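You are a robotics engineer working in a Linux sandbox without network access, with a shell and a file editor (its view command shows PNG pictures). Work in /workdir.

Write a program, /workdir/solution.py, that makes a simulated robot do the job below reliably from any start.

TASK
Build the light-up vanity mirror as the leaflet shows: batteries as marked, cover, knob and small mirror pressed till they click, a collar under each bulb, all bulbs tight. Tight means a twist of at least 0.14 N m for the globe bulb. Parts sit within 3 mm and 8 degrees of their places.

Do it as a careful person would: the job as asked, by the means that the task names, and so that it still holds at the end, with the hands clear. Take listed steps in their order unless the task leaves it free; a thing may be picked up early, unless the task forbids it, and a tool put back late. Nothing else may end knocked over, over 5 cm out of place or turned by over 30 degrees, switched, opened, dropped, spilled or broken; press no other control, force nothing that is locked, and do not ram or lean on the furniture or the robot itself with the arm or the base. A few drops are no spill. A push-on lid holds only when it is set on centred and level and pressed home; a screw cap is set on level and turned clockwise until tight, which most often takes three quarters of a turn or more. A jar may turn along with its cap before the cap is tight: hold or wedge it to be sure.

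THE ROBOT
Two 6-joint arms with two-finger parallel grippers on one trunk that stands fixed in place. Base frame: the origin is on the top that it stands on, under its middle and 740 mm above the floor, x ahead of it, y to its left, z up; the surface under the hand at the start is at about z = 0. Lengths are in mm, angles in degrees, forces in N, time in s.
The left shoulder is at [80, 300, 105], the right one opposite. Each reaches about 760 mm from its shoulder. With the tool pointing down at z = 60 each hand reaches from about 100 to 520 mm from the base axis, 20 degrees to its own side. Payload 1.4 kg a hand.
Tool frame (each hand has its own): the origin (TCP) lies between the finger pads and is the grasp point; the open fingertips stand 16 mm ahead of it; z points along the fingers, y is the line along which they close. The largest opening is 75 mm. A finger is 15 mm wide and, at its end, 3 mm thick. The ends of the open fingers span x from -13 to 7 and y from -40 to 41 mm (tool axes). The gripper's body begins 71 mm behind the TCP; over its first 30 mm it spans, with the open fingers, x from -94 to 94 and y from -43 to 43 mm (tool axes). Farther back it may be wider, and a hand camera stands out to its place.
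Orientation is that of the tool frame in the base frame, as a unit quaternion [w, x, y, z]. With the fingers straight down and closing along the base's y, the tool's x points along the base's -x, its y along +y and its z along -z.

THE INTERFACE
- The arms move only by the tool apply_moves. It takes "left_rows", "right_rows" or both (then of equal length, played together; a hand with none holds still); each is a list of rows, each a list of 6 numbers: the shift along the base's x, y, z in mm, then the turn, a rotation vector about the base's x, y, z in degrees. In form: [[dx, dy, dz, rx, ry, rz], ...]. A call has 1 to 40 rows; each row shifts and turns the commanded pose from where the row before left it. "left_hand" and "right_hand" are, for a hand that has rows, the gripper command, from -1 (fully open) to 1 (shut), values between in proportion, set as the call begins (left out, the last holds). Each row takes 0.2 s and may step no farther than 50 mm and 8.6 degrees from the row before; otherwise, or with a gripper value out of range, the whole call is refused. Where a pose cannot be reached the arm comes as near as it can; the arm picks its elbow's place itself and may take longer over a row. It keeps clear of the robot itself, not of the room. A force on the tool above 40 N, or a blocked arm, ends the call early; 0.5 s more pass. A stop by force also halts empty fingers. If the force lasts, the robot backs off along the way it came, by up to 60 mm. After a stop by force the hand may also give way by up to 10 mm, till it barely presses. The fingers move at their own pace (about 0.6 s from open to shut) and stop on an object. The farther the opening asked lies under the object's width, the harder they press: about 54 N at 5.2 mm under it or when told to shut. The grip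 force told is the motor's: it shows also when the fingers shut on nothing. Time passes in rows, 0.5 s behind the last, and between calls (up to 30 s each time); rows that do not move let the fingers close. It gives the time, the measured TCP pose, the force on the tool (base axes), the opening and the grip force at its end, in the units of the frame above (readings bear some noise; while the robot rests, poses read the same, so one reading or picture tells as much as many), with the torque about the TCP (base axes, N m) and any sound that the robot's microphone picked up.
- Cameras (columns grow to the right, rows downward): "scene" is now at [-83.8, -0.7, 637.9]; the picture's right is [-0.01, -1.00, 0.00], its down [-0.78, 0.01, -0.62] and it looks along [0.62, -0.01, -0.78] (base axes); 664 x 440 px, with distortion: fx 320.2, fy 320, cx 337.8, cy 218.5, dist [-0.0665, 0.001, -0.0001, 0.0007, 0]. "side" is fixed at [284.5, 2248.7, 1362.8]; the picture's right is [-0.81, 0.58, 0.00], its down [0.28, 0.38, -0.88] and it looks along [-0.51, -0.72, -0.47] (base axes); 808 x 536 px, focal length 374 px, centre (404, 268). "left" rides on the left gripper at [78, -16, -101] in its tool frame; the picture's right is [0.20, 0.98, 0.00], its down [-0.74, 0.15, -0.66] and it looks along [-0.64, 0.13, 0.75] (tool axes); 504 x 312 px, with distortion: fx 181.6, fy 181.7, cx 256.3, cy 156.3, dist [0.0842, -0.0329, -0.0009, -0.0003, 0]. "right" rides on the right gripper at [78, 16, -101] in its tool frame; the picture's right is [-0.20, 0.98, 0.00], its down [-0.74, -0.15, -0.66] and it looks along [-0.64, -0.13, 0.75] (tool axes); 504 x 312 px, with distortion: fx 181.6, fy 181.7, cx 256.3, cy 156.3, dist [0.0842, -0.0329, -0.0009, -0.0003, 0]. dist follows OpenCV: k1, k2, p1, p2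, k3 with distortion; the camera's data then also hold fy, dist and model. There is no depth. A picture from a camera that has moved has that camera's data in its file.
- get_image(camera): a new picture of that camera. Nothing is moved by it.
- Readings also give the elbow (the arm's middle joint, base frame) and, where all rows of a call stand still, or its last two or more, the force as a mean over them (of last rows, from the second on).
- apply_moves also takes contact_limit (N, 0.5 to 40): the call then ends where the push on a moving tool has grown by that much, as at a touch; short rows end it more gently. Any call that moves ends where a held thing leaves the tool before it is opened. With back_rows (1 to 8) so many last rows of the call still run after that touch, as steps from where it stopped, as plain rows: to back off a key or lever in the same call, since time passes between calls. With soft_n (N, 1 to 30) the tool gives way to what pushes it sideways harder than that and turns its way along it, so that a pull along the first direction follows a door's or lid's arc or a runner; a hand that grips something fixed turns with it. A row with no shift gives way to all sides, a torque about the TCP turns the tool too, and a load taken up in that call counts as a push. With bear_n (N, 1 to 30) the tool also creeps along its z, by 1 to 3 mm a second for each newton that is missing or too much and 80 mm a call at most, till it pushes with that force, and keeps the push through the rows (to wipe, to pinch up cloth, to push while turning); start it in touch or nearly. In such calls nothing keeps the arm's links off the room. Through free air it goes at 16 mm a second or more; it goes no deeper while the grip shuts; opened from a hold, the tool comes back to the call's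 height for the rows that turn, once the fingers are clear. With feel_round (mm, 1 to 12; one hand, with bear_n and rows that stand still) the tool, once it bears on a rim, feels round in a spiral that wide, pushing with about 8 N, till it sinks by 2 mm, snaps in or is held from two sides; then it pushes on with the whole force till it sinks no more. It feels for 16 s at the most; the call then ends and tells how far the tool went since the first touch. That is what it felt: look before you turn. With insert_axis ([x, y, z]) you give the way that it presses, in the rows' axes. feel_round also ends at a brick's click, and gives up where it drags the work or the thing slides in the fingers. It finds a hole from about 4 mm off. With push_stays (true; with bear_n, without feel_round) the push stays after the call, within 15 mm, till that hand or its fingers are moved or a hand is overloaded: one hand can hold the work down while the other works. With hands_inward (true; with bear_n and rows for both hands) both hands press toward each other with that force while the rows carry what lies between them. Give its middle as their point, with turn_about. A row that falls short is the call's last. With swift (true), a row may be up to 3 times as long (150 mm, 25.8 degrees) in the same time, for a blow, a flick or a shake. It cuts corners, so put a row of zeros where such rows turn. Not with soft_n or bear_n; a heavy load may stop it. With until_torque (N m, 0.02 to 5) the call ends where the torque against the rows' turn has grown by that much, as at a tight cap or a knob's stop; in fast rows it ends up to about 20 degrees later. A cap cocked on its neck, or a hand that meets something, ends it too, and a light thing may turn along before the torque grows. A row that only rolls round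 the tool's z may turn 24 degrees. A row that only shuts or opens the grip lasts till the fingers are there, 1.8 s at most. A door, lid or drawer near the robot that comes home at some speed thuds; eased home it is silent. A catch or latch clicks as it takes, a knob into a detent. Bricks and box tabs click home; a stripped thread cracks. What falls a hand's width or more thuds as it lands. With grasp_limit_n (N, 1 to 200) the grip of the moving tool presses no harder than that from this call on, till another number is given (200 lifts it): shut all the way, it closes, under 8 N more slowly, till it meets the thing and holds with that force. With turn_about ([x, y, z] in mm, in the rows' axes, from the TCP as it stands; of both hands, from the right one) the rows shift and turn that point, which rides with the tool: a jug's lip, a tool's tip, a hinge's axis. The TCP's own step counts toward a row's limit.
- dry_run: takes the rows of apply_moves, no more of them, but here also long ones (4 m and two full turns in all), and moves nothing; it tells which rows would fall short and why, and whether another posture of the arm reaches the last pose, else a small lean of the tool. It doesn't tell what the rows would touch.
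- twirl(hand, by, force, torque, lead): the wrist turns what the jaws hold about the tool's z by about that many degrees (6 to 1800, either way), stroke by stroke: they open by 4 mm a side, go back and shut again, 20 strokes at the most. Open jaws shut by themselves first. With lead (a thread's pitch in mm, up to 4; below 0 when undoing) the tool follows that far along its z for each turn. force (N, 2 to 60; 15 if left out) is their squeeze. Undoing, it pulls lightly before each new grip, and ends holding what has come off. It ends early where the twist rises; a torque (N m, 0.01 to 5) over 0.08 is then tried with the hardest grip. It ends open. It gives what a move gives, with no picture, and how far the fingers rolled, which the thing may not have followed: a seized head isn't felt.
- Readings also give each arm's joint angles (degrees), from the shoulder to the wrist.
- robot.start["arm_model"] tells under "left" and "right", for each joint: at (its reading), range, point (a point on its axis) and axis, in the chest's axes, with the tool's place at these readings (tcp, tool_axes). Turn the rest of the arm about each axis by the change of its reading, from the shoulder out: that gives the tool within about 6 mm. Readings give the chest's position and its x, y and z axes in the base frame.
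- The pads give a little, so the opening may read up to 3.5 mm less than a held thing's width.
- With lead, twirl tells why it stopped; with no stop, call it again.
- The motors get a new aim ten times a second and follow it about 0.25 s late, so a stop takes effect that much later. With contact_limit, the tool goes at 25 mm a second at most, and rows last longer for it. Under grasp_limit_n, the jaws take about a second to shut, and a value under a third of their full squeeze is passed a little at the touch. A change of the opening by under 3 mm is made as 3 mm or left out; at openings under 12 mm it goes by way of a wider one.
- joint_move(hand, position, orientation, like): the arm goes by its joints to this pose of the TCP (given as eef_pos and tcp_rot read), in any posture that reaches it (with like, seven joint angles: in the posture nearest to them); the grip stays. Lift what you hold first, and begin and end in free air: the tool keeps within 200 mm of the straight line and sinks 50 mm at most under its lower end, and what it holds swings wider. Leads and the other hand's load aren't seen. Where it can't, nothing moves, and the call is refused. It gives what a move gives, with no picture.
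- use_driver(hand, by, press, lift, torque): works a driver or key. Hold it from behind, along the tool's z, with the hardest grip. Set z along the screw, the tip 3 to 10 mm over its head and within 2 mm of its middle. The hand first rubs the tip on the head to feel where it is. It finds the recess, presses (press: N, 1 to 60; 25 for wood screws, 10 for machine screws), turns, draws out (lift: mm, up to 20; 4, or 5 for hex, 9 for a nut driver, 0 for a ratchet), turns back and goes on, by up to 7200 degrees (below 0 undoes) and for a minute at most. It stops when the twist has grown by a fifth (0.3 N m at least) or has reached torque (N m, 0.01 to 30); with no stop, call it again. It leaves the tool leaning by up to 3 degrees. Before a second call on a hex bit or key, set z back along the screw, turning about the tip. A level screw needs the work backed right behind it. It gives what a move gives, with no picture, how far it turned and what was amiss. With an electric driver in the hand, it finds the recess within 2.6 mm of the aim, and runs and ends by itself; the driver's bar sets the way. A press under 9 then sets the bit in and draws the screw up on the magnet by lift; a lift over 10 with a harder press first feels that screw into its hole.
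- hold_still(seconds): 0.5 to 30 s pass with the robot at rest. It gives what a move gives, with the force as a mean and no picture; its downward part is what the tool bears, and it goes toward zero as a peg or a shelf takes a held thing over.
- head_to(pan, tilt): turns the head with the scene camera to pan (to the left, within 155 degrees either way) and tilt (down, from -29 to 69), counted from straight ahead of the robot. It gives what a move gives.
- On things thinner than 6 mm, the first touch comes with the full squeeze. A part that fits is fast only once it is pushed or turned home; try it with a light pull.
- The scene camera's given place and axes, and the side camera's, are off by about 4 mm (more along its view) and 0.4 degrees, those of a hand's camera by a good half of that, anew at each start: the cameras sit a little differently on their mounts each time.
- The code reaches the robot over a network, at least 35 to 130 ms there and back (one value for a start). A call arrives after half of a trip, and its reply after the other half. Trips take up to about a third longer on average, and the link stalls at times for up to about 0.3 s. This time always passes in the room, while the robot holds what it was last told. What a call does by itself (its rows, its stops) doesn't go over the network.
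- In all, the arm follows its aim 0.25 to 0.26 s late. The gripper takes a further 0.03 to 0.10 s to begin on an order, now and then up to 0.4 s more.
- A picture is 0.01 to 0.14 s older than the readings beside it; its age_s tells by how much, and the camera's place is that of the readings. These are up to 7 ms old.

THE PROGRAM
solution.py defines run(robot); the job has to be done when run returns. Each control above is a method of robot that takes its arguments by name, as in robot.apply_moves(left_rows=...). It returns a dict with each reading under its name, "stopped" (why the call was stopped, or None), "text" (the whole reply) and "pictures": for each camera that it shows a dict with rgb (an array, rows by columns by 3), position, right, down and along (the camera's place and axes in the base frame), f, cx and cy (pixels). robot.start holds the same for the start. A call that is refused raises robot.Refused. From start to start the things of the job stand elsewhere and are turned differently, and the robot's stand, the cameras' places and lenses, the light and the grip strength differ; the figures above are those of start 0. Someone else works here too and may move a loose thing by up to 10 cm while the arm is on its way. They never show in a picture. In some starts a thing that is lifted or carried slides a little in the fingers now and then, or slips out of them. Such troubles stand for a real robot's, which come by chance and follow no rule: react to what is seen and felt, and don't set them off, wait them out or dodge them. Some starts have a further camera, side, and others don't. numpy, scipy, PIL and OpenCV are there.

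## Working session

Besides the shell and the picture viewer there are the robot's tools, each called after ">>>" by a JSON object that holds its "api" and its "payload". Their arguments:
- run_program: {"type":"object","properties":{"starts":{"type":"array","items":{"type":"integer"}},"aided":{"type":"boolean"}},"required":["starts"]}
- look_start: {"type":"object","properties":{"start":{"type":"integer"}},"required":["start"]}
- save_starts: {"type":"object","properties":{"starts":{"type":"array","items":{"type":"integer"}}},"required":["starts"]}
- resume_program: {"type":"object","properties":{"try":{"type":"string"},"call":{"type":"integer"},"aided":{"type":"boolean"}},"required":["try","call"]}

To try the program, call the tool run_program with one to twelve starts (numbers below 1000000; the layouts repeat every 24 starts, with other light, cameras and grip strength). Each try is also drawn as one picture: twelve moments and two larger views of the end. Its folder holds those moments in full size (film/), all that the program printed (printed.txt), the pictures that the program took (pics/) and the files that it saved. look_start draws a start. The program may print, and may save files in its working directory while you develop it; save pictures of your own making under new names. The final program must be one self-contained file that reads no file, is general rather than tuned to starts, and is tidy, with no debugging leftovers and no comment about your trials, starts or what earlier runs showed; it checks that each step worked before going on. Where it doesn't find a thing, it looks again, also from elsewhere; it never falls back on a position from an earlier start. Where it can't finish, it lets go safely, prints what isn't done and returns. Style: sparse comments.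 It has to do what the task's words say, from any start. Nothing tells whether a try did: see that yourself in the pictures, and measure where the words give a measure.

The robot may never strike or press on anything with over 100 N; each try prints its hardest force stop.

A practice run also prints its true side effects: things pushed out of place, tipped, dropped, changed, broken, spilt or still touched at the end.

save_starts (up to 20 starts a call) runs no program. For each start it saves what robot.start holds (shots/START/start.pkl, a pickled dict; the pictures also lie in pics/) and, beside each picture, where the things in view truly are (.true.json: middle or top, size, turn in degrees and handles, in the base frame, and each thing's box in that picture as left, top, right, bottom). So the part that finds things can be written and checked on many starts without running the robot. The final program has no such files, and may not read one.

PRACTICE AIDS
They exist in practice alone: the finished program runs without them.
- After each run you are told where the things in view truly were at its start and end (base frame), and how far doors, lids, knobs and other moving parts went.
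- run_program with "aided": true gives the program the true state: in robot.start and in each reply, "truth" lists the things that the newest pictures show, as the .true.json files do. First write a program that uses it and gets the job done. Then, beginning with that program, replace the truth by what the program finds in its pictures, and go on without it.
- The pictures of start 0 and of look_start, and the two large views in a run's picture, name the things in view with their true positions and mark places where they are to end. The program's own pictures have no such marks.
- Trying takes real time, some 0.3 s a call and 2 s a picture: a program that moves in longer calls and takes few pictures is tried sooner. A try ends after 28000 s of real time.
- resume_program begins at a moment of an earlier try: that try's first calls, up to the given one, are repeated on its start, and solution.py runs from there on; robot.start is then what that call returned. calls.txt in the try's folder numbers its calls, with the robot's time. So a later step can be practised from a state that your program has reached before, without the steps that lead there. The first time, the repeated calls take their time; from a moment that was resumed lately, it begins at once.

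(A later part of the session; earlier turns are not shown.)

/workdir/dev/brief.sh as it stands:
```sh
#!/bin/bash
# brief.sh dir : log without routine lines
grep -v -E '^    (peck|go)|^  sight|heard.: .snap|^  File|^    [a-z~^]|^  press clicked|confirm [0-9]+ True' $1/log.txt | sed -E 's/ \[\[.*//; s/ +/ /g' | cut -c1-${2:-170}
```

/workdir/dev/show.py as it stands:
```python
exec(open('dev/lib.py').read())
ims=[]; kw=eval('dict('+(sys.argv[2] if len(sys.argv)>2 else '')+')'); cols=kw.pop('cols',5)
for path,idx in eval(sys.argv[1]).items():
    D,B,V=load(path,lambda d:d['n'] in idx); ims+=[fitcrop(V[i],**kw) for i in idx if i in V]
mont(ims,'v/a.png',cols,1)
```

>>> {"api": "run_program", "payload": {"starts": [1,3,4,8,9,13,17,21], "aided": true}}

```text
start 1: the simulator could not run this start; take another

start 3: the program did not end by itself; ended at 682 s after 318 calls; force stops 0; side effects: none; picture: runs/028_start3/film.png
truly, at the start (base frame, mm): bulb collar middle [345.0, 519.0, 15.0], turned -89.0 degrees; bulb collar middle [325.0, 442.0, 17.0], turned 176.0 degrees; bulb collar middle [321.0, -216.0, 17.0], turned -48.0 degrees; bulb collar middle [420.0, -248.0, 17.0], turned -90.0 degrees; globe bulb middle [178.0, 447.0, 17.0], turned 77.0 degrees; globe bulb middle [335.0, 310.0, 44.0], turned -90.0 degrees; globe bulb middle [494.0, 379.0, 25.0], turned -177.0 degrees; globe bulb middle [477.0, -177.0, 25.0], turned 63.0 degrees; battery middle [360.0, -322.0, 15.0], turned -100.0 degrees; battery middle [328.0, -407.0, 7.0], turned 38.0 degrees; battery cover middle [488.0, 457.0, 18.0], turned -3.0 degrees; magnifying mirror middle [501.0, -280.0, 15.0], turned 117.0 degrees; mirror frame middle [345.0, 70.0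, 29.0], turned -90.0 degrees; pink pyjama shorts middle [376.0, -534.0, 34.0], its own corners (two of the hem, then the upper outer ends) [[386.0, -488.0, 1.0], [257.0, -497.0, 1.0], [258.0, -601.0, 5.0], [406.0, -627.0, 2.0]], the middle of its top edge [300.0, -554.0, 1.0], 18% lying open; craft board middle [450.0, 70.0, 15.0], turned -90.0 degrees; leaflet middle [594.0, 70.0, 141.0], turned -90.0 degrees
truly, at the end (base frame, mm): bulb collar middle [252.0, 461.0, 17.0], turned -48.0 degrees; bulb collar middle [250.0, -248.0, 17.0], turned -90.0 degrees; bulb collar middle [321.0, -216.0, 17.0], turned -48.0 degrees; bulb collar middle [420.0, -248.0, 17.0], turned -90.0 degrees; globe bulb middle [178.0, 447.0, 17.0], turned 77.0 degrees; globe bulb middle [250.0, -170.0, 44.0], turned -90.0 degrees; globe bulb middle [155.0, -185.0, 16.0], turned -122.0 degrees; globe bulb middle [477.0, -177.0, 25.0], turned 63.0 degrees; battery cover middle [244.0, 102.0, 47.0], turned -90.0 degrees; dimmer knob middle [263.0, -384.0, 8.0], turned 172.0 degrees; magnifying mirror middle [501.0, -280.0, 15.0], turned 117.0 degrees; pink pyjama shorts middle [376.0, -534.0, 34.0], its own corners (two of the hem, then the upper outer ends) [[386.0, -488.0, 1.0], [257.0, -497.0, 1.0], [258.0, -601.0, 5.0], [406.0, -627.0, 2.0]], the middle of its top edge [300.0, -554.0, 1.0], 18% lying open; mirror frame middle [345.0, 70.0, 29.0], turned -90.0 degrees
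trying again: the cover is not home
trying again: no cover was in sight
trying again: no cover was in sight

start 4: the program did not end by itself; ended at 384 s after 190 calls; force stops 0; side effects: vm cover is still touched; picture: runs/028_start4/film.png
truly, at the start (base frame, mm): bulb collar middle [236.0, 442.0, 17.0], turned 52.0 degrees; bulb collar middle [438.0, 431.0, 17.0], turned -116.0 degrees; bulb collar middle [367.0, 425.0, 17.0], turned 153.0 degrees; bulb collar middle [209.0, -206.0, 17.0], turned 11.0 degrees; bulb collar middle [285.0, -198.0, 17.0], turned -90.0 degrees; bulb collar middle [465.0, -199.0, 17.0], turned 74.0 degrees; globe bulb middle [103.0, 483.0, 17.0], turned 138.0 degrees; globe bulb middle [285.0, 360.0, 44.0], turned -90.0 degrees; globe bulb middle [370.0, 360.0, 44.0], turned -90.0 degrees; globe bulb middle [140.0, -142.0, 20.0], turned -143.0 degrees; globe bulb middle [313.0, -76.0, 32.0], turned 10.0 degrees; globe bulb middle [470.0, -300.0, 25.0], turned -88.0 degrees; battery middle [315.0, -150.0, 15.0], turned 171.0 degrees; battery middle [217.0, -361.0, 7.0], turned 70.0 degrees; battery middle [313.0, -260.0, 15.0], turned 48.0 degrees; battery cover middle [345.0, 535.0, 18.0], turned -13.0 degrees
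truly, at the end (base frame, mm): bulb collar middle [236.0, 442.0, 17.0], turned 52.0 degrees; bulb collar middle [209.0, -206.0, 17.0], turned 11.0 degrees; bulb collar middle [286.0, -199.0, 17.0], turned -91.0 degrees; bulb collar middle [465.0, -199.0, 17.0], turned 74.0 degrees; globe bulb middle [103.0, 483.0, 17.0], turned 138.0 degrees; globe bulb middle [285.0, 360.0, 44.0], turned -90.0 degrees; globe bulb middle [370.0, 360.0, 44.0], turned -90.0 degrees; globe bulb middle [140.0, -142.0, 20.0], turned -143.0 degrees; globe bulb middle [313.0, -76.0, 32.0], turned 10.0 degrees; globe bulb middle [470.0, -300.0, 25.0], turned -88.0 degrees; battery cover middle [194.0, 152.0, 62.0], turned -90.0 degrees; dimmer knob middle [299.0, -352.0, 8.0], turned -157.0 degrees; magnifying mirror middle [381.0, -331.0, 13.0], turned 7.0 degrees; mirror frame middle [295.0, 120.0, 29.0], turned -90.0 degrees; craft board middle [400.0, 120.0, 15.0], turned -90.0 degrees; pink pyjama shorts middle [326.0, -484.0, 34.0], its own corners (two of the hem, then the upper outer ends) [[336.0, -438.0, 1.0], [207.0, -447.0, 1.0], [208.0, -551.0, 5.0], [356.0, -577.0, 2.0]], the middle of its top edge [250.0, -504.0, 1.0], 18% lying open
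trying again: no battery can be taken

start 8: the program ran to its end; ended at 1456 s after 737 calls; force stops 0; side effects: none; picture: runs/028_start8/film.png
truly, at the start (base frame, mm): bulb collar middle [34.0, 482.0, 9.0], turned 4.0 degrees; bulb collar middle [431.0, 487.0, 17.0], turned 80.0 degrees; bulb collar middle [265.0, 558.0, 17.0], turned 166.0 degrees; bulb collar middle [200.0, -98.0, 17.0], turned -90.0 degrees; bulb collar middle [285.0, -98.0, 17.0], turned -90.0 degrees; bulb collar middle [495.0, -121.0, 17.0], turned -28.0 degrees; globe bulb middle [204.0, 501.0, 25.0], turned -6.0 degrees; globe bulb middle [285.0, 460.0, 44.0], turned -90.0 degrees; globe bulb middle [431.0, 601.0, 25.0], turned -163.0 degrees; globe bulb middle [155.0, -21.0, 25.0], turned 118.0 degrees; globe bulb middle [285.0, -20.0, 44.0], turned -90.0 degrees; globe bulb middle [367.0, -72.0, 25.0], turned -30.0 degrees; battery middle [187.0, -194.0, 16.0], turned 102.0 degrees; battery middle [191.0, -285.0, 7.0], turned -174.0 degrees; battery middle [325.0, -157.0, 15.0], turned -127.0 degrees; battery cover middle [285.0, 613.0, 18.0], turned 0.0 degrees
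truly, at the end (base frame, mm): bulb collar middle [392.0, 358.0, 39.0], turned 163.0 degrees; bulb collar middle [321.0, 358.0, 39.0], turned -12.0 degrees; bulb collar middle [392.0, 82.0, 39.0], turned 166.0 degrees; bulb collar middle [250.0, 358.0, 39.0], turned -43.0 degrees; bulb collar middle [320.0, 83.0, 39.0], turned 120.0 degrees; bulb collar middle [250.0, 83.0, 39.0], turned 76.0 degrees; globe bulb middle [204.0, 501.0, 25.0], turned -6.0 degrees; globe bulb middle [285.0, 460.0, 44.0], turned -90.0 degrees; globe bulb middle [431.0, 601.0, 25.0], turned -163.0 degrees; globe bulb middle [156.0, -21.0, 24.0], turned 107.0 degrees; globe bulb middle [392.0, 358.0, 65.0], turned -105.0 degrees; globe bulb middle [367.0, -72.0, 25.0], turned -30.0 degrees; battery middle [195.0, 312.0, 37.0], turned -91.0 degrees; battery cover middle [195.0, 252.0, 40.0], turned -90.0 degrees; dimmer knob middle [195.0, 105.0, 39.0], turned 24.0 degrees; magnifying mirror middle [273.0, 158.0, 40.0], turned 161.0 degrees
trying again: the knob does not go in
trying again: the collar lies otherwise
trying again: no hold on the collar
trying again: the left arm was stopped: stopped in row 13 (left hand): the held thing left the tool; the commanded pose is now the measured one
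trying again: the left arm was stopped: stopped in row 19 (left hand): the held thing left the tool; the commanded pose is now the measured one
trying again: the left arm was stopped: stopped in row 22 (left hand): the held thing left the tool; the commanded pose is now the measured one
trying again: the left arm was stopped: stopped in row 18 (left hand): the held thing left the tool; the commanded pose is now the measured one
trying again: the left arm was stopped: stopped in row 13 (left hand): the held thing left the tool; the commanded pose is now the measured one
trying again: the left arm was stopped: stopped in row 16 (left hand): the held thing left the tool; the commanded pose is now the measured one
trying again: the bulb is not home
trying again: the bulb lies otherwise
job.fill(seat)
    ~~~~~~~~^^^^^^
  File "solution.py", line 1977, in fill
    super().fill(seat)
    ~~~~~~~~~~~~^^^^^^
  File "solution.py", line 1841, in fill
    self.recover()
    ~~~~~~~~~~~~^^
  File "solution.py", line 1961, in recover
    if TROUBLES>MAXT: raise RuntimeError('too many troubles')
                      ^^^^^^^^^^^^^^^^^^^^^^^^^^^^^^^^^^^^^^^
RuntimeError: too many troubles

start 9: the program ran to its end; ended at 1272 s after 652 calls; force stops 0; side effects: none; picture: runs/028_start9/film.png
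truly, at the start (base frame, mm): bulb collar middle [181.0, 483.0, 13.0], turned 132.0 degrees; bulb collar middle [331.0, 619.0, 15.0], turned 72.0 degrees; bulb collar middle [420.0, 488.0, 17.0], turned -90.0 degrees; bulb collar middle [245.0, -121.0, 17.0], turned -77.0 degrees; bulb collar middle [347.0, -161.0, 17.0], turned 100.0 degrees; bulb collar middle [420.0, -148.0, 17.0], turned -90.0 degrees; globe bulb middle [151.0, 389.0, 17.0], turned -32.0 degrees; globe bulb middle [510.0, 455.0, 25.0], turned 92.0 degrees; globe bulb middle [498.0, 516.0, 25.0], turned 142.0 degrees; globe bulb middle [244.0, -31.0, 25.0], turned -24.0 degrees; globe bulb middle [547.0, -148.0, 25.0], turned -2.0 degrees; globe bulb middle [314.0, -26.0, 32.0], turned -168.0 degrees; battery middle [235.0, -223.0, 15.0], turned -90.0 degrees; battery middle [320.0, -105.0, 15.0], turned -14.0 degrees; battery middle [313.0, -306.0, 7.0], turned -150.0 degrees; battery cover middle [335.0, 563.0, 18.0], turned 0.0 degrees
truly, at the end (base frame, mm): bulb collar middle [451.0, 301.0, 39.0], turned 27.0 degrees; bulb collar middle [379.0, 303.0, 39.0], turned -37.0 degrees; bulb collar middle [442.0, 25.0, 39.0], turned -138.0 degrees; bulb collar middle [309.0, 306.0, 39.0], turned -52.0 degrees; bulb collar middle [299.0, 30.0, 39.0], turned 131.0 degrees; bulb collar middle [370.0, 27.0, 39.0], turned -40.0 degrees; globe bulb middle [151.0, 389.0, 17.0], turned -32.0 degrees; globe bulb middle [451.0, 301.0, 65.0], turned 105.0 degrees; globe bulb middle [498.0, 516.0, 25.0], turned 141.0 degrees; globe bulb middle [244.0, -31.0, 25.0], turned -25.0 degrees; globe bulb middle [546.0, -148.0, 25.0], turned -3.0 degrees; globe bulb middle [313.0, -27.0, 33.0], turned -165.0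 degrees; battery cover middle [250.0, 202.0, 40.0], turned 88.0 degrees; dimmer knob middle [246.0, 55.0, 39.0], turned 65.0 degrees; magnifying mirror middle [325.0, 105.0, 40.0], turned -30.0 degrees; craft board middle [450.0, 170.0, 15.0], turned -90.0 degrees
trying again: the collar is gone
trying again: the left arm was stopped: stopped in row 18 (left hand): the held thing left the tool; the commanded pose is now the measured one
trying again: the left arm was stopped: stopped in row 13 (left hand): the held thing left the tool; the commanded pose is now the measured one
trying again: the left arm was stopped: stopped in row 20 (left hand): the held thing left the tool; the commanded pose is now the measured one
trying again: the left arm was stopped: stopped in row 17 (left hand): the held thing left the tool; the commanded pose is now the measured one
trying again: the left arm was stopped: stopped in row 21 (left hand): the held thing left the tool; the commanded pose is now the measured one
trying again: the left arm was stopped: stopped in row 21 (left hand): the held thing left the tool; the commanded pose is now the measured one
trying again: the bulb is not home
trying again: the bulb lies otherwise
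trying again: the left arm was stopped: stopped in row 12 (left hand): the held thing left the tool; the commanded pose is now the measured one
trying again: the bulb lies otherwise
job.fill(seat)
    ~~~~~~~~^^^^^^
  File "solution.py", line 1977, in fill
    super().fill(seat)
    ~~~~~~~~~~~~^^^^^^
  File "solution.py", line 1841, in fill
    self.recover()
    ~~~~~~~~~~~~^^
  File "solution.py", line 1961, in recover
    if TROUBLES>MAXT: raise RuntimeError('too many troubles')
                      ^^^^^^^^^^^^^^^^^^^^^^^^^^^^^^^^^^^^^^^
RuntimeError: too many troubles

start 13: the program ran to its end; ended at 1279 s after 669 calls; force stops 0; side effects: none; picture: runs/028_start13/film.png
truly, at the start (base frame, mm): bulb collar middle [335.0, 88.0, 17.0], turned -90.0 degrees; bulb collar middle [410.0, 222.0, 14.0], turned 12.0 degrees; bulb collar middle [214.0, -520.0, 17.0], turned 103.0 degrees; globe bulb middle [486.0, 86.0, 25.0], turned 107.0 degrees; globe bulb middle [402.0, -426.0, 32.0], turned 34.0 degrees; globe bulb middle [335.0, -470.0, 44.0], turned -90.0 degrees; battery middle [215.0, -677.0, 13.0], turned 97.0 degrees; battery middle [210.0, -608.0, 15.0], turned -78.0 degrees; battery middle [372.0, -668.0, 15.0], turned -5.0 degrees; battery cover middle [411.0, 146.0, 18.0], turned 3.0 degrees; dimmer knob middle [282.0, -557.0, 16.0], turned 152.0 degrees; magnifying mirror middle [443.0, -672.0, 15.0], turned -175.0 degrees; pink pyjama shorts middle [376.0, -834.0, 34.0], its own corners (two of the hem, then the upper outer ends) [[386.0, -788.0, 1.0], [257.0, -797.0, 1.0], [258.0, -901.0, 5.0], [406.0, -927.0, 2.0]], the middle of its top edge [300.0, -854.0, 1.0], 18% lying open; mirror frame middle [345.0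, -230.0, 29.0], turned -90.0 degrees
truly, at the end (base frame, mm): bulb collar middle [194.0, 90.0, 16.0], turned 20.0 degrees; bulb collar middle [335.0, 88.0, 17.0], turned -90.0 degrees; bulb collar middle [410.0, 223.0, 14.0], turned 12.0 degrees; bulb collar middle [357.0, -557.0, 17.0], turned 8.0 degrees; bulb collar middle [420.0, -548.0, 17.0], turned -90.0 degrees; globe bulb middle [138.0, 44.0, 17.0], turned 96.0 degrees; globe bulb middle [327.0, -32.0, 24.0], turned -139.0 degrees; globe bulb middle [486.0, 87.0, 25.0], turned 107.0 degrees; globe bulb middle [402.0, -426.0, 32.0], turned 34.0 degrees; globe bulb middle [335.0, -470.0, 44.0], turned -90.0 degrees; globe bulb middle [493.0, -496.0, 25.0], turned -1.0 degrees; battery cover middle [242.0, -174.0, 54.0], turned -91.0 degrees; dimmer knob middle [282.0, -557.0, 16.0], turned 152.0 degrees; magnifying mirror middle [443.0, -673.0, 14.0], turned -178.0 degrees; mirror frame middle [345.0, -229.0, 29.0], turned -90.0 degrees; craft board middle [450.0, -230.0, 15.0], turned -90.0 degrees
trying again: the right arm was stopped: stopped in row 25 (right hand): the held thing left the tool; the commanded pose is now the measured one
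trying again: the cover does not go in
trying again: the cover does not go in
trying again: the cover lies otherwise
trying again: the cover lies otherwise
trying again: out of reach
trying again: the cover does not go in
trying again: the cover lies otherwise
trying again: the cover is not home
trying again: no cover was in sight
trying again: no cover was in sight
job.fill(seat)
    ~~~~~~~~^^^^^^
  File "solution.py", line 1977, in fill
    super().fill(seat)
    ~~~~~~~~~~~~^^^^^^
  File "solution.py", line 1841, in fill
    self.recover()
    ~~~~~~~~~~~~^^
  File "solution.py", line 1961, in recover
    if TROUBLES>MAXT: raise RuntimeError('too many troubles')
                      ^^^^^^^^^^^^^^^^^^^^^^^^^^^^^^^^^^^^^^^
RuntimeError: too many troubles

start 17: the program ran to its end; ended at 576 s after 289 calls; force stops 0; side effects: none; picture: runs/028_start17/film.png
truly, at the start (base frame, mm): bulb collar middle [78.0, 566.0, 9.0], turned -155.0 degrees; bulb collar middle [286.0, 652.0, 17.0], turned 4.0 degrees; bulb collar middle [351.0, 616.0, 17.0], turned -2.0 degrees; bulb collar middle [235.0, -24.0, 17.0], turned 152.0 degrees; bulb collar middle [230.0, -162.0, 9.0], turned -102.0 degrees; bulb collar middle [403.0, -44.0, 17.0], turned 66.0 degrees; globe bulb middle [111.0, 640.0, 17.0], turned -107.0 degrees; globe bulb middle [163.0, 521.0, 24.0], turned 178.0 degrees; globe bulb middle [420.0, 631.0, 25.0], turned 67.0 degrees; globe bulb middle [162.0, 119.0, 25.0], turned -178.0 degrees; globe bulb middle [486.0, 66.0, 25.0], turned 62.0 degrees; globe bulb middle [431.0, 57.0, 25.0], turned 4.0 degrees; battery middle [185.0, -73.0, 15.0], turned -90.0 degrees; battery middle [173.0, -143.0, 11.0], turned -80.0 degrees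; battery middle [261.0, -135.0, 7.0], turned -3.0 degrees; battery cover middle [285.0, 713.0, 18.0], turned 0.0 degrees
truly, at the end (base frame, mm): bulb collar middle [78.0, 566.0, 9.0], turned -155.0 degrees; bulb collar middle [286.0, 652.0, 17.0], turned 4.0 degrees; bulb collar middle [351.0, 616.0, 17.0], turned -1.0 degrees; bulb collar middle [235.0, -24.0, 17.0], turned 152.0 degrees; bulb collar middle [230.0, -162.0, 9.0], turned -102.0 degrees; bulb collar middle [403.0, -44.0, 17.0], turned 66.0 degrees; globe bulb middle [111.0, 640.0, 17.0], turned -107.0 degrees; globe bulb middle [163.0, 521.0, 24.0], turned 178.0 degrees; globe bulb middle [420.0, 631.0, 25.0], turned 67.0 degrees; globe bulb middle [162.0, 119.0, 25.0], turned -178.0 degrees; globe bulb middle [486.0, 66.0, 25.0], turned 62.0 degrees; globe bulb middle [431.0, 57.0, 25.0], turned 4.0 degrees; battery cover middle [196.0, 347.0, 47.0], turned 90.0 degrees; dimmer knob middle [334.0, -73.0, 16.0], turned -90.0 degrees; magnifying mirror middle [485.0, -33.0, 15.0], turned -32.0 degrees; mirror frame middle [295.0, 320.0, 29.0], turned -90.0 degrees
trying again: out of reach
trying again: out of reach
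trying again: the cover is not home
trying again: the left arm was stopped: out of reach
trying again: no cover can be taken
trying again: no cover can be taken
trying again: no cover can be taken
trying again: no cover can be taken
trying again: no cover can be taken
trying again: no cover can be taken
trying again: no cover can be taken
job.fill(seat)
    ~~~~~~~~^^^^^^
  File "solution.py", line 1977, in fill
    super().fill(seat)
    ~~~~~~~~~~~~^^^^^^
  File "solution.py", line 1841, in fill
    self.recover()
    ~~~~~~~~~~~~^^
  File "solution.py", line 1961, in recover
    if TROUBLES>MAXT: raise RuntimeError('too many troubles')
                      ^^^^^^^^^^^^^^^^^^^^^^^^^^^^^^^^^^^^^^^
RuntimeError: too many troubles

start 21: the program ran to its end; ended at 1295 s after 663 calls; force stops 0; side effects: vm bulb4 is still touched; picture: runs/028_start21/film.png
truly, at the start (base frame, mm): bulb collar middle [263.0, 353.0, 17.0], turned -77.0 degrees; bulb collar middle [487.0, 350.0, 17.0], turned 6.0 degrees; bulb collar middle [383.0, 404.0, 17.0], turned -50.0 degrees; bulb collar middle [249.0, -427.0, 9.0], turned -92.0 degrees; bulb collar middle [335.0, -248.0, 17.0], turned -90.0 degrees; bulb collar middle [422.0, -218.0, 17.0], turned 62.0 degrees; globe bulb middle [172.0, 354.0, 16.0], turned 81.0 degrees; globe bulb middle [408.0, 516.0, 21.0], turned 81.0 degrees; globe bulb middle [375.0, 267.0, 25.0], turned -168.0 degrees; globe bulb middle [250.0, -170.0, 44.0], turned -90.0 degrees; globe bulb middle [335.0, -170.0, 44.0], turned -90.0 degrees; globe bulb middle [472.0, -342.0, 25.0], turned -103.0 degrees; battery middle [225.0, -255.0, 15.0], turned 9.0 degrees; battery middle [229.0, -403.0, 7.0], turned -156.0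 degrees; battery middle [327.0, -323.0, 15.0], turned -90.0 degrees; battery cover middle [335.0, 463.0, 18.0], turned 0.0 degrees
truly, at the end (base frame, mm): bulb collar middle [370.0, 208.0, 39.0], turned 120.0 degrees; bulb collar middle [299.0, 208.0, 39.0], turned -146.0 degrees; bulb collar middle [441.0, 208.0, 39.0], turned -155.0 degrees; bulb collar middle [441.0, -68.0, 39.0], turned 29.0 degrees; bulb collar middle [371.0, -67.0, 39.0], turned 15.0 degrees; bulb collar middle [300.0, -67.0, 39.0], turned 170.0 degrees; globe bulb middle [172.0, 354.0, 16.0], turned 81.0 degrees; globe bulb middle [408.0, 516.0, 21.0], turned 105.0 degrees; globe bulb middle [375.0, 267.0, 25.0], turned -168.0 degrees; globe bulb middle [441.0, 209.0, 65.0], turned -105.0 degrees; globe bulb middle [446.0, 188.0, 112.0], turned -107.0 degrees; globe bulb middle [472.0, -342.0, 25.0], turned -103.0 degrees; battery cover middle [245.0, 102.0, 40.0], turned -89.0 degrees; dimmer knob middle [245.0, -45.0, 39.0], turned 34.0 degrees; magnifying mirror middle [323.0, 8.0, 40.0], turned 174.0 degrees; craft board middle [450.0, 70.0, 15.0], turned -90.0 degrees
trying again: the collar is gone
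trying again: the left arm was stopped: stopped in row 16 (left hand): the held thing left the tool; the commanded pose is now the measured one
trying again: the left arm was stopped: stopped in row 17 (left hand): the held thing left the tool; the commanded pose is now the measured one
trying again: the left arm was stopped: stopped in row 18 (left hand): the held thing left the tool; the commanded pose is now the measured one
trying again: the left arm was stopped: stopped in row 15 (left hand): the held thing left the tool; the commanded pose is now the measured one
trying again: the left arm was stopped: stopped in row 16 (left hand): the held thing left the tool; the commanded pose is now the measured one
trying again: the left arm was stopped: stopped in row 13 (left hand): the held thing left the tool; the commanded pose is now the measured one
trying again: the left arm was stopped: stopped in row 14 (left hand): the held thing left the tool; the commanded pose is now the measured one
trying again: the bulb is not home
trying again: the frame is not where it was
trying again: the frame is not where it was
job.fill(seat)
    ~~~~~~~~^^^^^^
  File "solution.py", line 1977, in fill
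    super().fill(seat)
    ~~~~~~~~~~~~^^^^^^
  File "solution.py", line 1841, in fill
    self.recover()
    ~~~~~~~~~~~~^^
  File "solution.py", line 1961, in recover
    if TROUBLES>MAXT: raise RuntimeError('too many troubles')
                      ^^^^^^^^^^^^^^^^^^^^^^^^^^^^^^^^^^^^^^^
RuntimeError: too many troubles
```

```bash
cd /workdir; free -m; cat /sys/fs/cgroup/memory.max /sys/fs/cgroup/memory.peak 2>/dev/null; grep oom /sys/fs/cgroup/memory.events; ls runs/028_start3 runs/028_start4; tail -3 runs/028_start3/log.txt runs/028_start4/log.txt | cut -c1-200; tail -n 2 runs/028_start3/calls.txt | cut -c1-200; tail -qn1 runs/028_*/log.txt | cut -c1-200; df -h /workdir | tail -1
```

```text
               total        used        free      shared  buff/cache   available
Mem:            3984         292        3765          13         100        3692
Swap:              0           0           0
runs/028_start3:
112.state
151.state
61.state
89.state
calls.txt
film
film.png
log.txt
pics
printed.txt
solution.py
start.pkl

runs/028_start4:
127.state
176.state
62.state
86.state
calls.txt
film
film.png
log.txt
pics
printed.txt
solution.py
start.pkl
317 679.2 s apply_moves
318 681.5 s get_image
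    peck 4 [  97.  -138.    93.5] -> [  97.4 -140.   143.7   41.6    4.5] [-5.5, -0.2, 22.2]
END call 669 clock 1278.8 real 2319 cpu 74 {'apply_moves': array([ 518. , 2014.7]), 'get_image': array([150. , 122.6]), 'joint_move': array([1. , 1.1])}
END call 289 clock 575.3 real 1035 cpu 46 {'apply_moves': array([209. , 929.5]), 'get_image': array([79. , 66.7]), 'joint_move': array([1. , 0.9])}
END call 663 clock 1295.1 real 2101 cpu 63 {'apply_moves': array([ 474. , 1893.6]), 'get_image': array([182. , 145.9]), 'joint_move': array([7. , 4.6])}
PRINT trying again: no cover was in sight
  sight 190 [-99.9  32.2  61.4] lean 0.5 true [-101, 32, 62] y-90 t1 | 51/90 0.77
END call 737 clock 1455.9 real 2498 cpu 63 {'apply_moves': array([ 548. , 2163.8]), 'get_image': array([183. , 159.7]), 'joint_move': array([6. , 4.9])}
END call 652 clock 1271.9 real 2038 cpu 94 {'apply_moves': array([ 468. , 1821.7]), 'get_image': array([177. , 126.4]), 'joint_move': array([7. , 4.7])}
/dev/vda        252G  2.5G   79G   4% /grep: /sys/fs/cgroup/memory.events: No such file or directory
tail: option used in invalid context -- 3
```

```bash
cd /workdir; for s in 3 17; do echo "#### $s"; dev/brief.sh runs/028_start$s 150 | sed -n '/seat 3 /,$p' | head -32; done; sed -n '/seat 3 /,$p' runs/028_start3/log.txt | grep -E "peck|go |sight|press|confirm" | cut -c1-150 | head -24
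```

```text
#### 3
== seat 3 cover call 151 clock 301.5 frame [360.1 76.5 0.9]
PLAN cover left cost 21 spread 50 tilts 14 10 [143.2 387.9 19.9 -2.9 9.3] -> [-100. 32. 40.] 0s call 151
 spot 154 0.83 [143.3 385.2 16.6] t1 true [143, 387, 18] y-3 t0
 spot 156 0.86 [141.7 386.1 17.7] t0 true [143, 387, 18] y-3 t0
 shut 29.5 z 28.8 [ 1.4 -1.1 0.2]
 weigh 161 [ 0.5 0.1 -1.1 0.1 -0.3 0.1] 0.78 28.8
 press NO CLICK 6 [-101.5 31.1 46.2 -90.3 3.4]
 press NO CLICK 6 tips
 press NO CLICK 6 tips
PRINT trying again: the cover is not home
SCAN 113 call 214 bul50(51,94,51)
SCAN 955 call 247 bul89(-10,240,57) bul87(-95,-240,57) kno79(-82,-455,9) sma76(155,-351,17) col75(-95,-318,19) col74(74,-319,19) col72(-92,392,19) bul
PRINT trying again: no cover was in sight
SCAN 955 call 282 col86(1,450,16) col81(-20,373,17) bul80(162,310,28) bul79(-95,-240,57) col76(-92,392,18) kno74(-81,-453,9) sma73(157,-350,17) bul73(
PRINT trying again: no cover was in sight
#### 17
== seat 3 cover call 205 clock 429.9 frame [280.8 317.2 -0.9]
PLAN cover left cost 15 spread 50 tilts 15 0 [ -10.6 395.3 25.2 -178.5 14.7] -> [-100. 32. 40.] 0s call 205
 spot 208 0.46 [ -7. 393.9 16.6] t1 true [-10, 393, 18] y0 t0
 spot 210 0.43 [ -8.8 394.2 18.1] t0 true [-10, 393, 18] y0 t0
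 shut 29.4 z 28.2 [-2.2 -1. -2.1]
 weigh 215 [-2.3 0.1 -3.4 -0.1 -0.6 0.4] 0.80 28.8
 press NO CLICK 6 [-98.6 27.4 45.5 -90.1 5.1]
 press NO CLICK 6 tips
 press NO CLICK 6 tips
PRINT trying again: the cover is not home
SCAN 95 call 268 bul35(-121,185,42) cov27(-104,22,51)
PLAN cover left cost 46 spread 50 tilts 33 10 [-103.6 22.2 50.6 91.5 30.3] -> [-100. 32. 40.] 0s call 268
 spot 271 0.71 [-98.6 22. 47.1] t43 true [-99, 27, 47] y90 t4
 call 272 apply_moves {'left hand out of reach, approached as far as the arm can': "row 2 (row 2: the arm would meet the robot's body; short by 7.0 mm
PRINT trying again: the left arm was stopped: out of reach
PRINT trying again: no cover can be taken
PRINT trying again: no cover can be taken
PRINT trying again: no cover can be taken
PRINT trying again: no cover can be taken
PRINT trying again: no cover can be taken
PRINT trying again: no cover can be taken
PRINT trying again: no cover can be taken
Traceback (most recent call last):
RuntimeError: too many troubles

END call 289 clock 575.3 real 1035 cpu 46 {'apply_moves': array([209. , 929.5]), 'get_image': array([79. , 66.7]), 'joint_move': array([1. , 0.9])}
  sight 163 [-99.   32.   73.7] lean 0.2 true [-99, 30, 74] y-90 t1 | 49/98 0.80
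  sight 165 [-100.    31.6   61.7] lean 0.4 true [-100, 31, 62] y-90 t1 | 58/97 0.80
    peck 2 [-100.   32.   53.] -> [-100.2   32.6   48.4  -90.     1.7] [-0.9, -0.1, 3.8]
    go [-100.6   32.2   46.3  -90.2    0.3] [1.0, -1.6, 5.7]
  sight 169 [-100.6   31.9   46.3] lean 3.4 true [-101, 32, 47] y-90 t4 | 46/93 0.81
  press NO CLICK 6 [-101.5   31.1   46.2  -90.3    3.4]
  confirm 179 True 0.86 [-0.1 -1.3  1.1] 3.2 true [-101, 32, 47] y-90 t4
  press NO CLICK 6 tips
  press NO CLICK 6 tips
PRINT trying again: no cover was in sight
PRINT trying again: no cover was in sight
```

```bash
cd /workdir; for s in 17 13; do echo "#### $s"; sed -n '/seat 3 /,$p' runs/028_start$s/log.txt | grep -E "PLAN|peck|go |sight [0-9]|press|confirm|weigh|PRINT" | sed -E 's/ +/ /g' | cut -c1-130 | head -$((s==17?14:44)); done; python dev/show.py "{'28/17':[217,219,223],'28/13':[0]}" "full=True,scale=1.3,cols=2"
```

```text
#### 17
PLAN cover left cost 15 spread 50 tilts 15 0 [ -10.6 395.3 25.2 -178.5 14.7] -> [-100. 32. 40.] 0s call 205
 weigh 215 [-2.3 0.1 -3.4 -0.1 -0.6 0.4] 0.80 28.8
 sight 217 [-99.7 30.7 74.8] lean 0.5 true [-99, 31, 75] y90 t1 | 51/84 0.79
 sight 219 [-99.9 30.9 65.7] lean 1.7 true [-100, 31, 64] y90 t0 | 51/88 0.72
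 peck 3 [-100. 32. 53.] -> [-99.6 30.6 48.7 -89.9 2.4] [-1.8, -1.9, 5.3]
 go [-100.1 28. 48.2 -90. 0.4] [-0.5, 3.2, 9.2]
 sight 224 [-99.2 28.4 45.6] lean 4.3 true [-99, 28, 47] y90 t4 | 41/80 0.78
 press NO CLICK 6 [-98.6 27.4 45.5 -90.1 5.1]
 confirm 234 True 0.85 [0.9 0.6 0.3] 3.6 true [-99, 27, 47] y90 t4
 press NO CLICK 6 tips
 press NO CLICK 6 tips
PRINT trying again: the cover is not home
PLAN cover left cost 46 spread 50 tilts 33 10 [-103.6 22.2 50.6 91.5 30.3] -> [-100. 32. 40.] 0s call 268
PRINT trying again: the left arm was stopped: out of reach
#### 13
 weigh 147 [-1.1 0.1 -1.1 0.2 -0.2 -0. ] 0.79 28.9
 weigh 149 [-1.2 -0. -0.6 0. -0.4 0.2] 0.79 28.9
PLAN cover right cost 13 spread 50 tilts 0 0 [-179.7 99.8 10. -90.4 0. ] -> [-100. 32. 40.] 0s call 152
 weigh 163 [-0.8 -0.5 -0.6 -0.3 0.2 0.3] 0.72 28.9
PRINT trying again: the right arm was stopped: stopped in row 25 (right hand): the held thing left the tool; the commanded pose is
PLAN cover right cost 24 spread 50 tilts 11 10 [-201.5 57.7 12. 74.3 1.3] -> [-100. 32. 40.] 0s call 174
 weigh 184 [-0.5 0.1 -1.9 -0.2 1.3 -0.3] 0.77 28.9
 sight 186 [-100.5 30.2 74.6] lean 0.7 true [-101, 29, 73] y90 t180 | 58/83 0.75
 sight 188 [-100.2 31.5 60.3] lean 1.0 true [-100, 30, 60] y89 t179 | 54/80 0.75
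 peck 3 [-100. 32. 53.] -> [-100.3 33.2 55.9 -90.2 0.7] [-1.6, -1.6, 9.9]
 peck 4 [-99.5 32.5 55.6] -> [-99.9 31.8 55.4 -89.9 1.6] [-1.6, -0.9, 6.4]
 peck 4 [-99.5 33. 55.6] -> [-98.8 35.4 55.2 -89.5 1. ] [-2.1, -0.2, 5.3]
 peck 2 [-99.5 33. 55.6] -> [-99.2 33.6 55.3 -89.7 0.9] [-0.9, -0.5, 5.3]
 peck 4 [-99.5 32.5 55.6] -> [-99.6 34.4 55. -89.9 1.2] [-1.8, -0.7, 6.9]
 sight 207 [-101.3 33.3 64.2] lean 0.5 true [-102, 32, 63] y90 t179 | 57/84 0.76
 peck 2 [-99.5 32.5 55.6] -> [-99.3 32.6 55.4 -89.8 1.4] [-1.4, -0.8, 7.2]
 peck 3 [-100. 32.5 55.6] -> [-101.3 32.3 55.5 -90.2 1.1] [-2.2, -1.4, 6.8]
 peck 4 [-99.5 33. 55.6] -> [-99.2 35.3 55.3 -89.7 1.1] [-0.6, -2.7, 5.7]
 peck 3 [-99.5 33. 55.6] -> [-100.2 33.4 55.5 -90.2 1.3] [-2.0, -1.6, 6.3]
 peck 3 [-99. 32. 55.6] -> [-99.2 32.9 55.2 -89.8 1. ] [-2.0, -1.2, 5.9]
 sight 224 [-99.7 30.3 62.9] lean 1.0 true [-100, 29, 62] y90 t180 | 53/81 0.78
 peck 4 [-99.5 31.5 55.6] -> [-98. 33.1 55.8 -89.9 0.7] [-2.5, -1.8, 7.9]
 peck 4 [-99.5 31.5 55.6] -> [-97.2 32.2 55.9 -89.8 0.5] [-2.6, -1.8, 8.9]
 peck 3 [-99.5 31.5 55.6] -> [-100.1 35.4 55.9 -90.1 0.9] [-2.1, -2.2, 7.0]
 peck 2 [-99.5 31.5 55.6] -> [-99.2 32.5 56. -90. 0.7] [-1.6, -1.7, 5.7]
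 peck 2 [-100. 31. 55.6] -> [-101.2 32.7 55.9 -90.1 1.1] [-2.5, -1.7, 6.7]
 sight 241 [-100.3 31.2 63.2] lean 0.7 true [-101, 30, 63] y90 t180 | 58/82 0.77
 peck 2 [-100. 31. 55.6] -> [-99.8 32.5 54.9 -90.5 1.2] [-2.4, -1.1, 6.9]
 peck 2 [-100. 31. 55.6] -> [-100.8 32.2 54.7 -89.9 1. ] [-2.0, -1.7, 6.0]
 peck 2 [-99.5 31. 55.6] -> [-100.3 32.8 55. -90. 1.3] [-1.1, -2.3, 7.3]
 peck 2 [-99.5 31. 55.6] -> [-99.8 33.9 54.7 -89.9 1.3] [-1.0, -2.7, 6.0]
 peck 3 [-99.5 31. 55.6] -> [-100.5 31.9 54.8 -90.5 1.6] [-0.3, -1.3, 7.9]
 sight 254 [-100.8 33.2 63.9] lean 0.6 true [-101, 32, 63] y90 t180 | 56/83 0.77
PRINT trying again: the cover does not go in
PLAN cover right cost 30 spread 50 tilts 20 20 [-205.5 58. 10.4 70.7 1. ] -> [-100. 32. 40.] 0s call 265
 weigh 275 [ 1.6 -0.1 -1.2 0.2 0.4 0.6] 0.71 28.9
 sight 277 [-101.3 33.3 77. ] lean 0.9 true [-101, 19, 74] y90 t179 | 66/87 0.67
 sight 279 [-101.3 33.2 59. ] lean 1.2 true [-101, 18, 59] y90 t179 | 54/76 0.68
 peck 4 [-100. 32. 53.] -> [-99.4 32.5 54.6 -89.8 0.8] [-1.6, -0.7, 8.2]
 peck 2 [-100. 32. 54.4] -> [-100.3 33.2 54.7 -90.3 0.7] [-1.4, -1.0, 7.1]
 peck 2 [-100. 32. 54.4] -> [-101.1 34.4 54.3 -89.7 1.1] [-2.2, -0.2, 6.4]
 peck 2 [-100. 32. 54.4] -> [-100.1 33.5 54.4 -89.7 0.5] [-2.3, -1.5, 5.5]
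 peck 2 [-100. 32. 54.4] -> [-101.1 34.2 54.5 -89.6 0.4] [-1.3, -1.8, 7.2]
 sight 293 [-102.2 32.5 70.8] lean 1.5 true [-102, 18, 65] y90 t180 | 54/77 0.69
```

```bash
cd /workdir; for s in 8 9 21; do echo "#### $s"; sed -n '/seat 12 /,$p' runs/028_start$s/log.txt | grep -v "^   call\|^    go\|^  File\|^    [a-z~^]*[^k]\b \|^    ~" | grep -E "PLAN|RELAY|screw|peck|sight [0-9]|press|confirm|weigh|PRINT|SCAN|spot|shut" | sed -E 's/ +/ /g; s/the left arm was stopped: stopped in //; s/; the commanded.*//' | cut -c1-125 | head -$((s==21?60:34)); done
```

```text
#### 8
PLAN bulb left cost 16 spread 60 tilts 15 15 [ -10.4 -240. 57.6 -0.1 0. ] -> [ 97. 138. 78.] 0s call 564
 spot 567 0.74 [ -10. -240.9 43.3] t0 true [-10, -240, 44] y-90 t0
 spot 569 0.70 [ -9.9 -240.5 43.7] t0 true [-10, -240, 44] y-90 t0
 shut 39.1 z 59.3 [0.3 1. 0.4]
 weigh 574 [-0.8 0.1 -0.6 -0.6 -3. 0.2] 0.71 38.9
 sight 576 [ 97. 140. 101.6] lean 0.4 true [96, 141, 101] y-105 t3 | 60/86 0.69
 sight 578 [ 99.7 137. 87.8] lean 0.9 true [99, 138, 88] y-105 t3 | 60/85 0.56
 peck 3 [ 97. 138. 93.5] -> [ 98.1 137. 86.7 -15. 1. ] [-0.6, -0.8, 1.5]
 sight 583 [ 97.4 137.6 73.2] lean 2.7 true [98, 138, 73] y-105 t0 | 56/76 0.55
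 confirm 586 True 0.75 [ 0.2 -0.4 0.4] 1.7 true [98, 138, 73] y-105 t0
PRINT trying again: row 13 (left hand): the held thing left the tool
 confirm 636 True 0.64 [ 0.2 -0.1 0. ] 3.7 true [97, 138, 65] y-105 t0
PRINT trying again: row 19 (left hand): the held thing left the tool
 confirm 651 True 0.77 [ 0.2 -0.3 0.1] 1.8 true [97, 138, 65] y-105 t0
PRINT trying again: row 22 (left hand): the held thing left the tool
 confirm 668 True 0.75 [-0.2 -0.4 -0.1] 0.0 true [97, 138, 65] y-105 t0
PRINT trying again: row 18 (left hand): the held thing left the tool
 confirm 683 True 0.63 [-0.1 -0.5 -0. ] 3.8 true [97, 138, 65] y-105 t0
PRINT trying again: row 13 (left hand): the held thing left the tool
 confirm 698 True 0.72 [ 0. -0.2 0. ] 1.7 true [97, 138, 65] y-105 t0
PRINT trying again: row 16 (left hand): the held thing left the tool
 confirm 718 True 0.71 [ 0.4 -0.5 0. ] 3.9 true [97, 138, 65] y-105 t0
 screw left False 2170 idle 0.05 true [97, 138, 65] y-105 t0
PRINT trying again: the bulb is not home
SCAN 98 call 734 bul42(-8,239,48)
PLAN bulb left cost 21 spread 60 tilts 15 25 [ -8.4 238.7 48.2 -60.5 40. ] -> [ 97. 138. 78.] 1s call 734
 spot 737 0.82 [-10.3 239.8 44.5] t0 true [-10, 240, 44] y-90 t0
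PRINT trying again: the bulb lies otherwise
#### 9
RELAY bulb left cost 35 spread 60 tilts 14 0 [167.8 272. 29.6 -92.9 71.8] -> [-78.7 342.2 28. ] 6s call 389
 spot 393 0.80 [167.4 283.5 24.1] t71 true [165, 285, 25] y92 t74
 spot 395 0.74 [167.4 283.3 24.5] t72 true [165, 285, 25] y92 t74
 shut 39.1 z 30.5 [ 0. -0.6 1.8]
 weigh 400 [-0.3 0.1 -3.3 -0. 0.1 0.3] 0.75 38.8
 weigh 402 [-0. -0.1 -3.8 -0.1 0.3 0.2] 0.65 38.8
PLAN bulb left cost 30 spread 60 tilts 33 40 [-78.8 342. 28. 107.2 73.5] -> [ 97. 138. 78.] 1s call 405
 spot 408 0.82 [-67.5 334.5 24.3] t73 true [-69, 335, 24] y-66 t74
 spot 410 0.78 [-67.1 334.8 24.5] t72 true [-69, 335, 24] y-66 t74
 shut 39.1 z 30.0 [ 1.3 -0.9 0.7]
 weigh 415 [-0.2 0.2 -1.4 0.4 -2.7 -0. ] 0.75 38.8
 sight 417 [ 97.6 138.5 103.3] lean 4.1 true [96, 141, 103] y107 t4 | 70/93 0.75
 sight 419 [ 97.1 139.3 90.2] lean 0.7 true [96, 141, 90] y106 t8 | 73/97 0.68
 peck 2 [ 97. 138. 93.5] -> [ 98.1 136.8 95.4 -75. 0.7] [-2.0, -1.3, 3.6]
 peck 4 [ 96. 139. 94.8] -> [ 96. 139. 95.7 -75.2 0.2] [-3.2, -0.7, 2.2]
 peck 4 [ 95.5 140. 94.8] -> [ 94.6 140. 95.8 -75. 0.8] [-1.4, 0.0, 4.3]
 peck 4 [ 97. 138.5 94.8] -> [ 98.6 138.8 95.6 -74.9 0.5] [-3.3, -0.3, 3.2]
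 peck 3 [ 97. 138.5 94.8] -> [ 98.2 139.2 95.6 -74.6 0.6] [-2.3, -0.8, 2.4]
 sight 438 [ 98.8 138.7 91.4] lean 0.4 true [97, 141, 91] y106 t10 | 67/93 0.73
 peck 4 [ 96.5 138.5 94.8] -> [ 97.5 138.7 95.8 -74.4 0.5] [-1.9, 0.5, 2.6]
 peck 4 [ 96. 140. 94.8] -> [ 98.5 142.7 96.1 -74.8 0.3] [-2.9, -1.6, 3.3]
 peck 4 [ 96. 140. 94.8] -> [ 97.7 140.6 96. -74.9 0.3] [-3.5, -0.7, 3.5]
 peck 4 [ 96. 140. 94.8] -> [ 98.1 142.5 95.8 -74.6 0.7] [-2.3, -0.6, 2.9]
 peck 4 [ 96. 140. 94.8] -> [ 98.3 142.8 96.1 -74.8 0.7] [-2.9, -1.1, 2.6]
 sight 460 [ 95.8 140.3 89.2] lean 7.5 true [95, 141, 89] y106 t10 | 73/92 0.68
 peck 4 [ 96. 140. 94.8] -> [ 98.8 138.4 88.9 -75. 1.5] [-1.3, -1.1, -0.3]
 sight 466 [ 98.5 137.2 74. ] lean 5.1 true [97, 138, 73] y107 t0 | 52/77 0.57
 confirm 469 True 0.63 [0.7 0.3 1. ] 0.6 true [97, 138, 73] y107 t0
PRINT trying again: row 18 (left hand): the held thing left the tool
 confirm 519 True 0.70 [ 0.1 -0.1 0.1] 1.9 true [97, 138, 65] y106 t0
PRINT trying again: row 13 (left hand): the held thing left the tool
 confirm 534 True 0.81 [0.2 0. 0.1] 1.0 true [97, 138, 65] y106 t0
PRINT trying again: row 20 (left hand): the held thing left the tool
 confirm 549 True 0.79 [-0. -0.3 -0. ] 1.9 true [97, 138, 65] y106 t0
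#### 21
PLAN bulb left cost 16 spread 60 tilts 25 25 [ -95.1 -239.7 56.4 -0.5 0.1] -> [ 97. 138. 78.] 1s call 440
 spot 444 0.67 [ -96.2 -240.3 44.3] t0 true [-95, -240, 44] y-90 t0
 spot 446 0.67 [ -95.2 -240.6 44.6] t0 true [-95, -240, 44] y-90 t0
 shut 39.2 z 60.3 [-1. -2.2 3.7]
 weigh 451 [ 1.4 0.1 -2.5 -2.4 -4.2 0.8] 0.75 38.7
 sight 453 [ 93.9 137.7 101.3] lean 1.0 true [94, 138, 100] y-105 t4 | 49/76 0.69
 sight 455 [ 97.2 136.8 88.7] lean 0.2 true [97, 137, 88] y-105 t4 | 43/72 0.62
 peck 4 [ 97. 138. 93.5] -> [ 97.4 135.4 87.6 -15.1 0.9] [-2.6, 1.2, -0.8]
 sight 461 [ 96.8 137.1 74.9] lean 5.3 true [97, 137, 75] y-105 t4 | 40/70 0.66
 confirm 464 True 0.71 [-0.3 -0.6 0.8] 0.2 true [97, 138, 73] y-105 t0
PRINT trying again: row 16 (left hand): the held thing left the tool
 confirm 516 True 0.64 [-0.2 0.1 -0.1] 0.0 true [97, 138, 65] y-105 t0
PRINT trying again: row 17 (left hand): the held thing left the tool
 confirm 531 True 0.62 [-0.1 0.4 0.2] 0.7 true [97, 138, 65] y-105 t0
PRINT trying again: row 18 (left hand): the held thing left the tool
 confirm 546 True 0.64 [0.3 0.2 0.1] 0.9 true [97, 138, 65] y-105 t0
PRINT trying again: row 15 (left hand): the held thing left the tool
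 confirm 561 True 0.57 [-0.2 -0.2 -0.1] 0.0 true [97, 138, 65] y-105 t0
PRINT trying again: row 16 (left hand): the held thing left the tool
 confirm 576 True 0.60 [-0.5 -0.2 -0.2] 3.2 true [97, 138, 65] y-105 t0
PRINT trying again: row 13 (left hand): the held thing left the tool
 confirm 591 True 0.63 [-0. -0.3 -0. ] 1.6 true [96, 138, 65] y-105 t0
PRINT trying again: row 14 (left hand): the held thing left the tool
 confirm 606 True 0.74 [-0. 0.4 0.1] 0.8 true [96, 138, 65] y-105 t0
 screw left False 2170 idle 0.03 true [96, 138, 65] y-105 t0
PRINT trying again: the bulb is not home
SCAN 103 call 622 bul82(43,199,29)
PLAN bulb left cost 20 spread 60 tilts 30 30 [ -9.7 -239. 58.1 -0.4 0. ] -> [ 97. 138. 78.] 0s call 622
 spot 625 0.72 [ -10.3 -241.5 44.7] t0 true [-10, -240, 44] y-90 t0
 spot 627 0.60 [ -10.3 -241.3 45. ] t0 true [-10, -240, 44] y-90 t0
 shut 39.2 z 60.5 [-0.2 -0.8 -1.3]
 weigh 632 [ 0.4 -0. -1.2 -0.7 -4.1 0.1] 0.73 38.7
PRINT trying again: the frame is not where it was
SCAN 115 call 650 bul86(-11,-241,57)
PLAN bulb left cost 22 spread 60 tilts 30 30 [ -11.2 -241.2 57.4 -0.5 0.1] -> [ 97. 138. 78.] 0s call 650
 spot 654 0.67 [ -13.3 -244.2 44.5] t0 true [-11, -241, 44] y-90 t0
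 spot 656 0.67 [ -12.2 -244.4 44.1] t0 true [-11, -241, 44] y-90 t0
 shut 39.2 z 60.1 [-2. 0.6 -2.3]
 weigh 661 [-1.6 0.1 -1.1 -0.9 3.2 0.6] 0.70 38.7
PRINT trying again: the frame is not where it was
```

```bash
cd /workdir; python dev/show.py "{'28/9':[415,417,419,438],'28/8':[574,578]}" "scale=4,h=190,cols=3"
```

```text
(no output)
```

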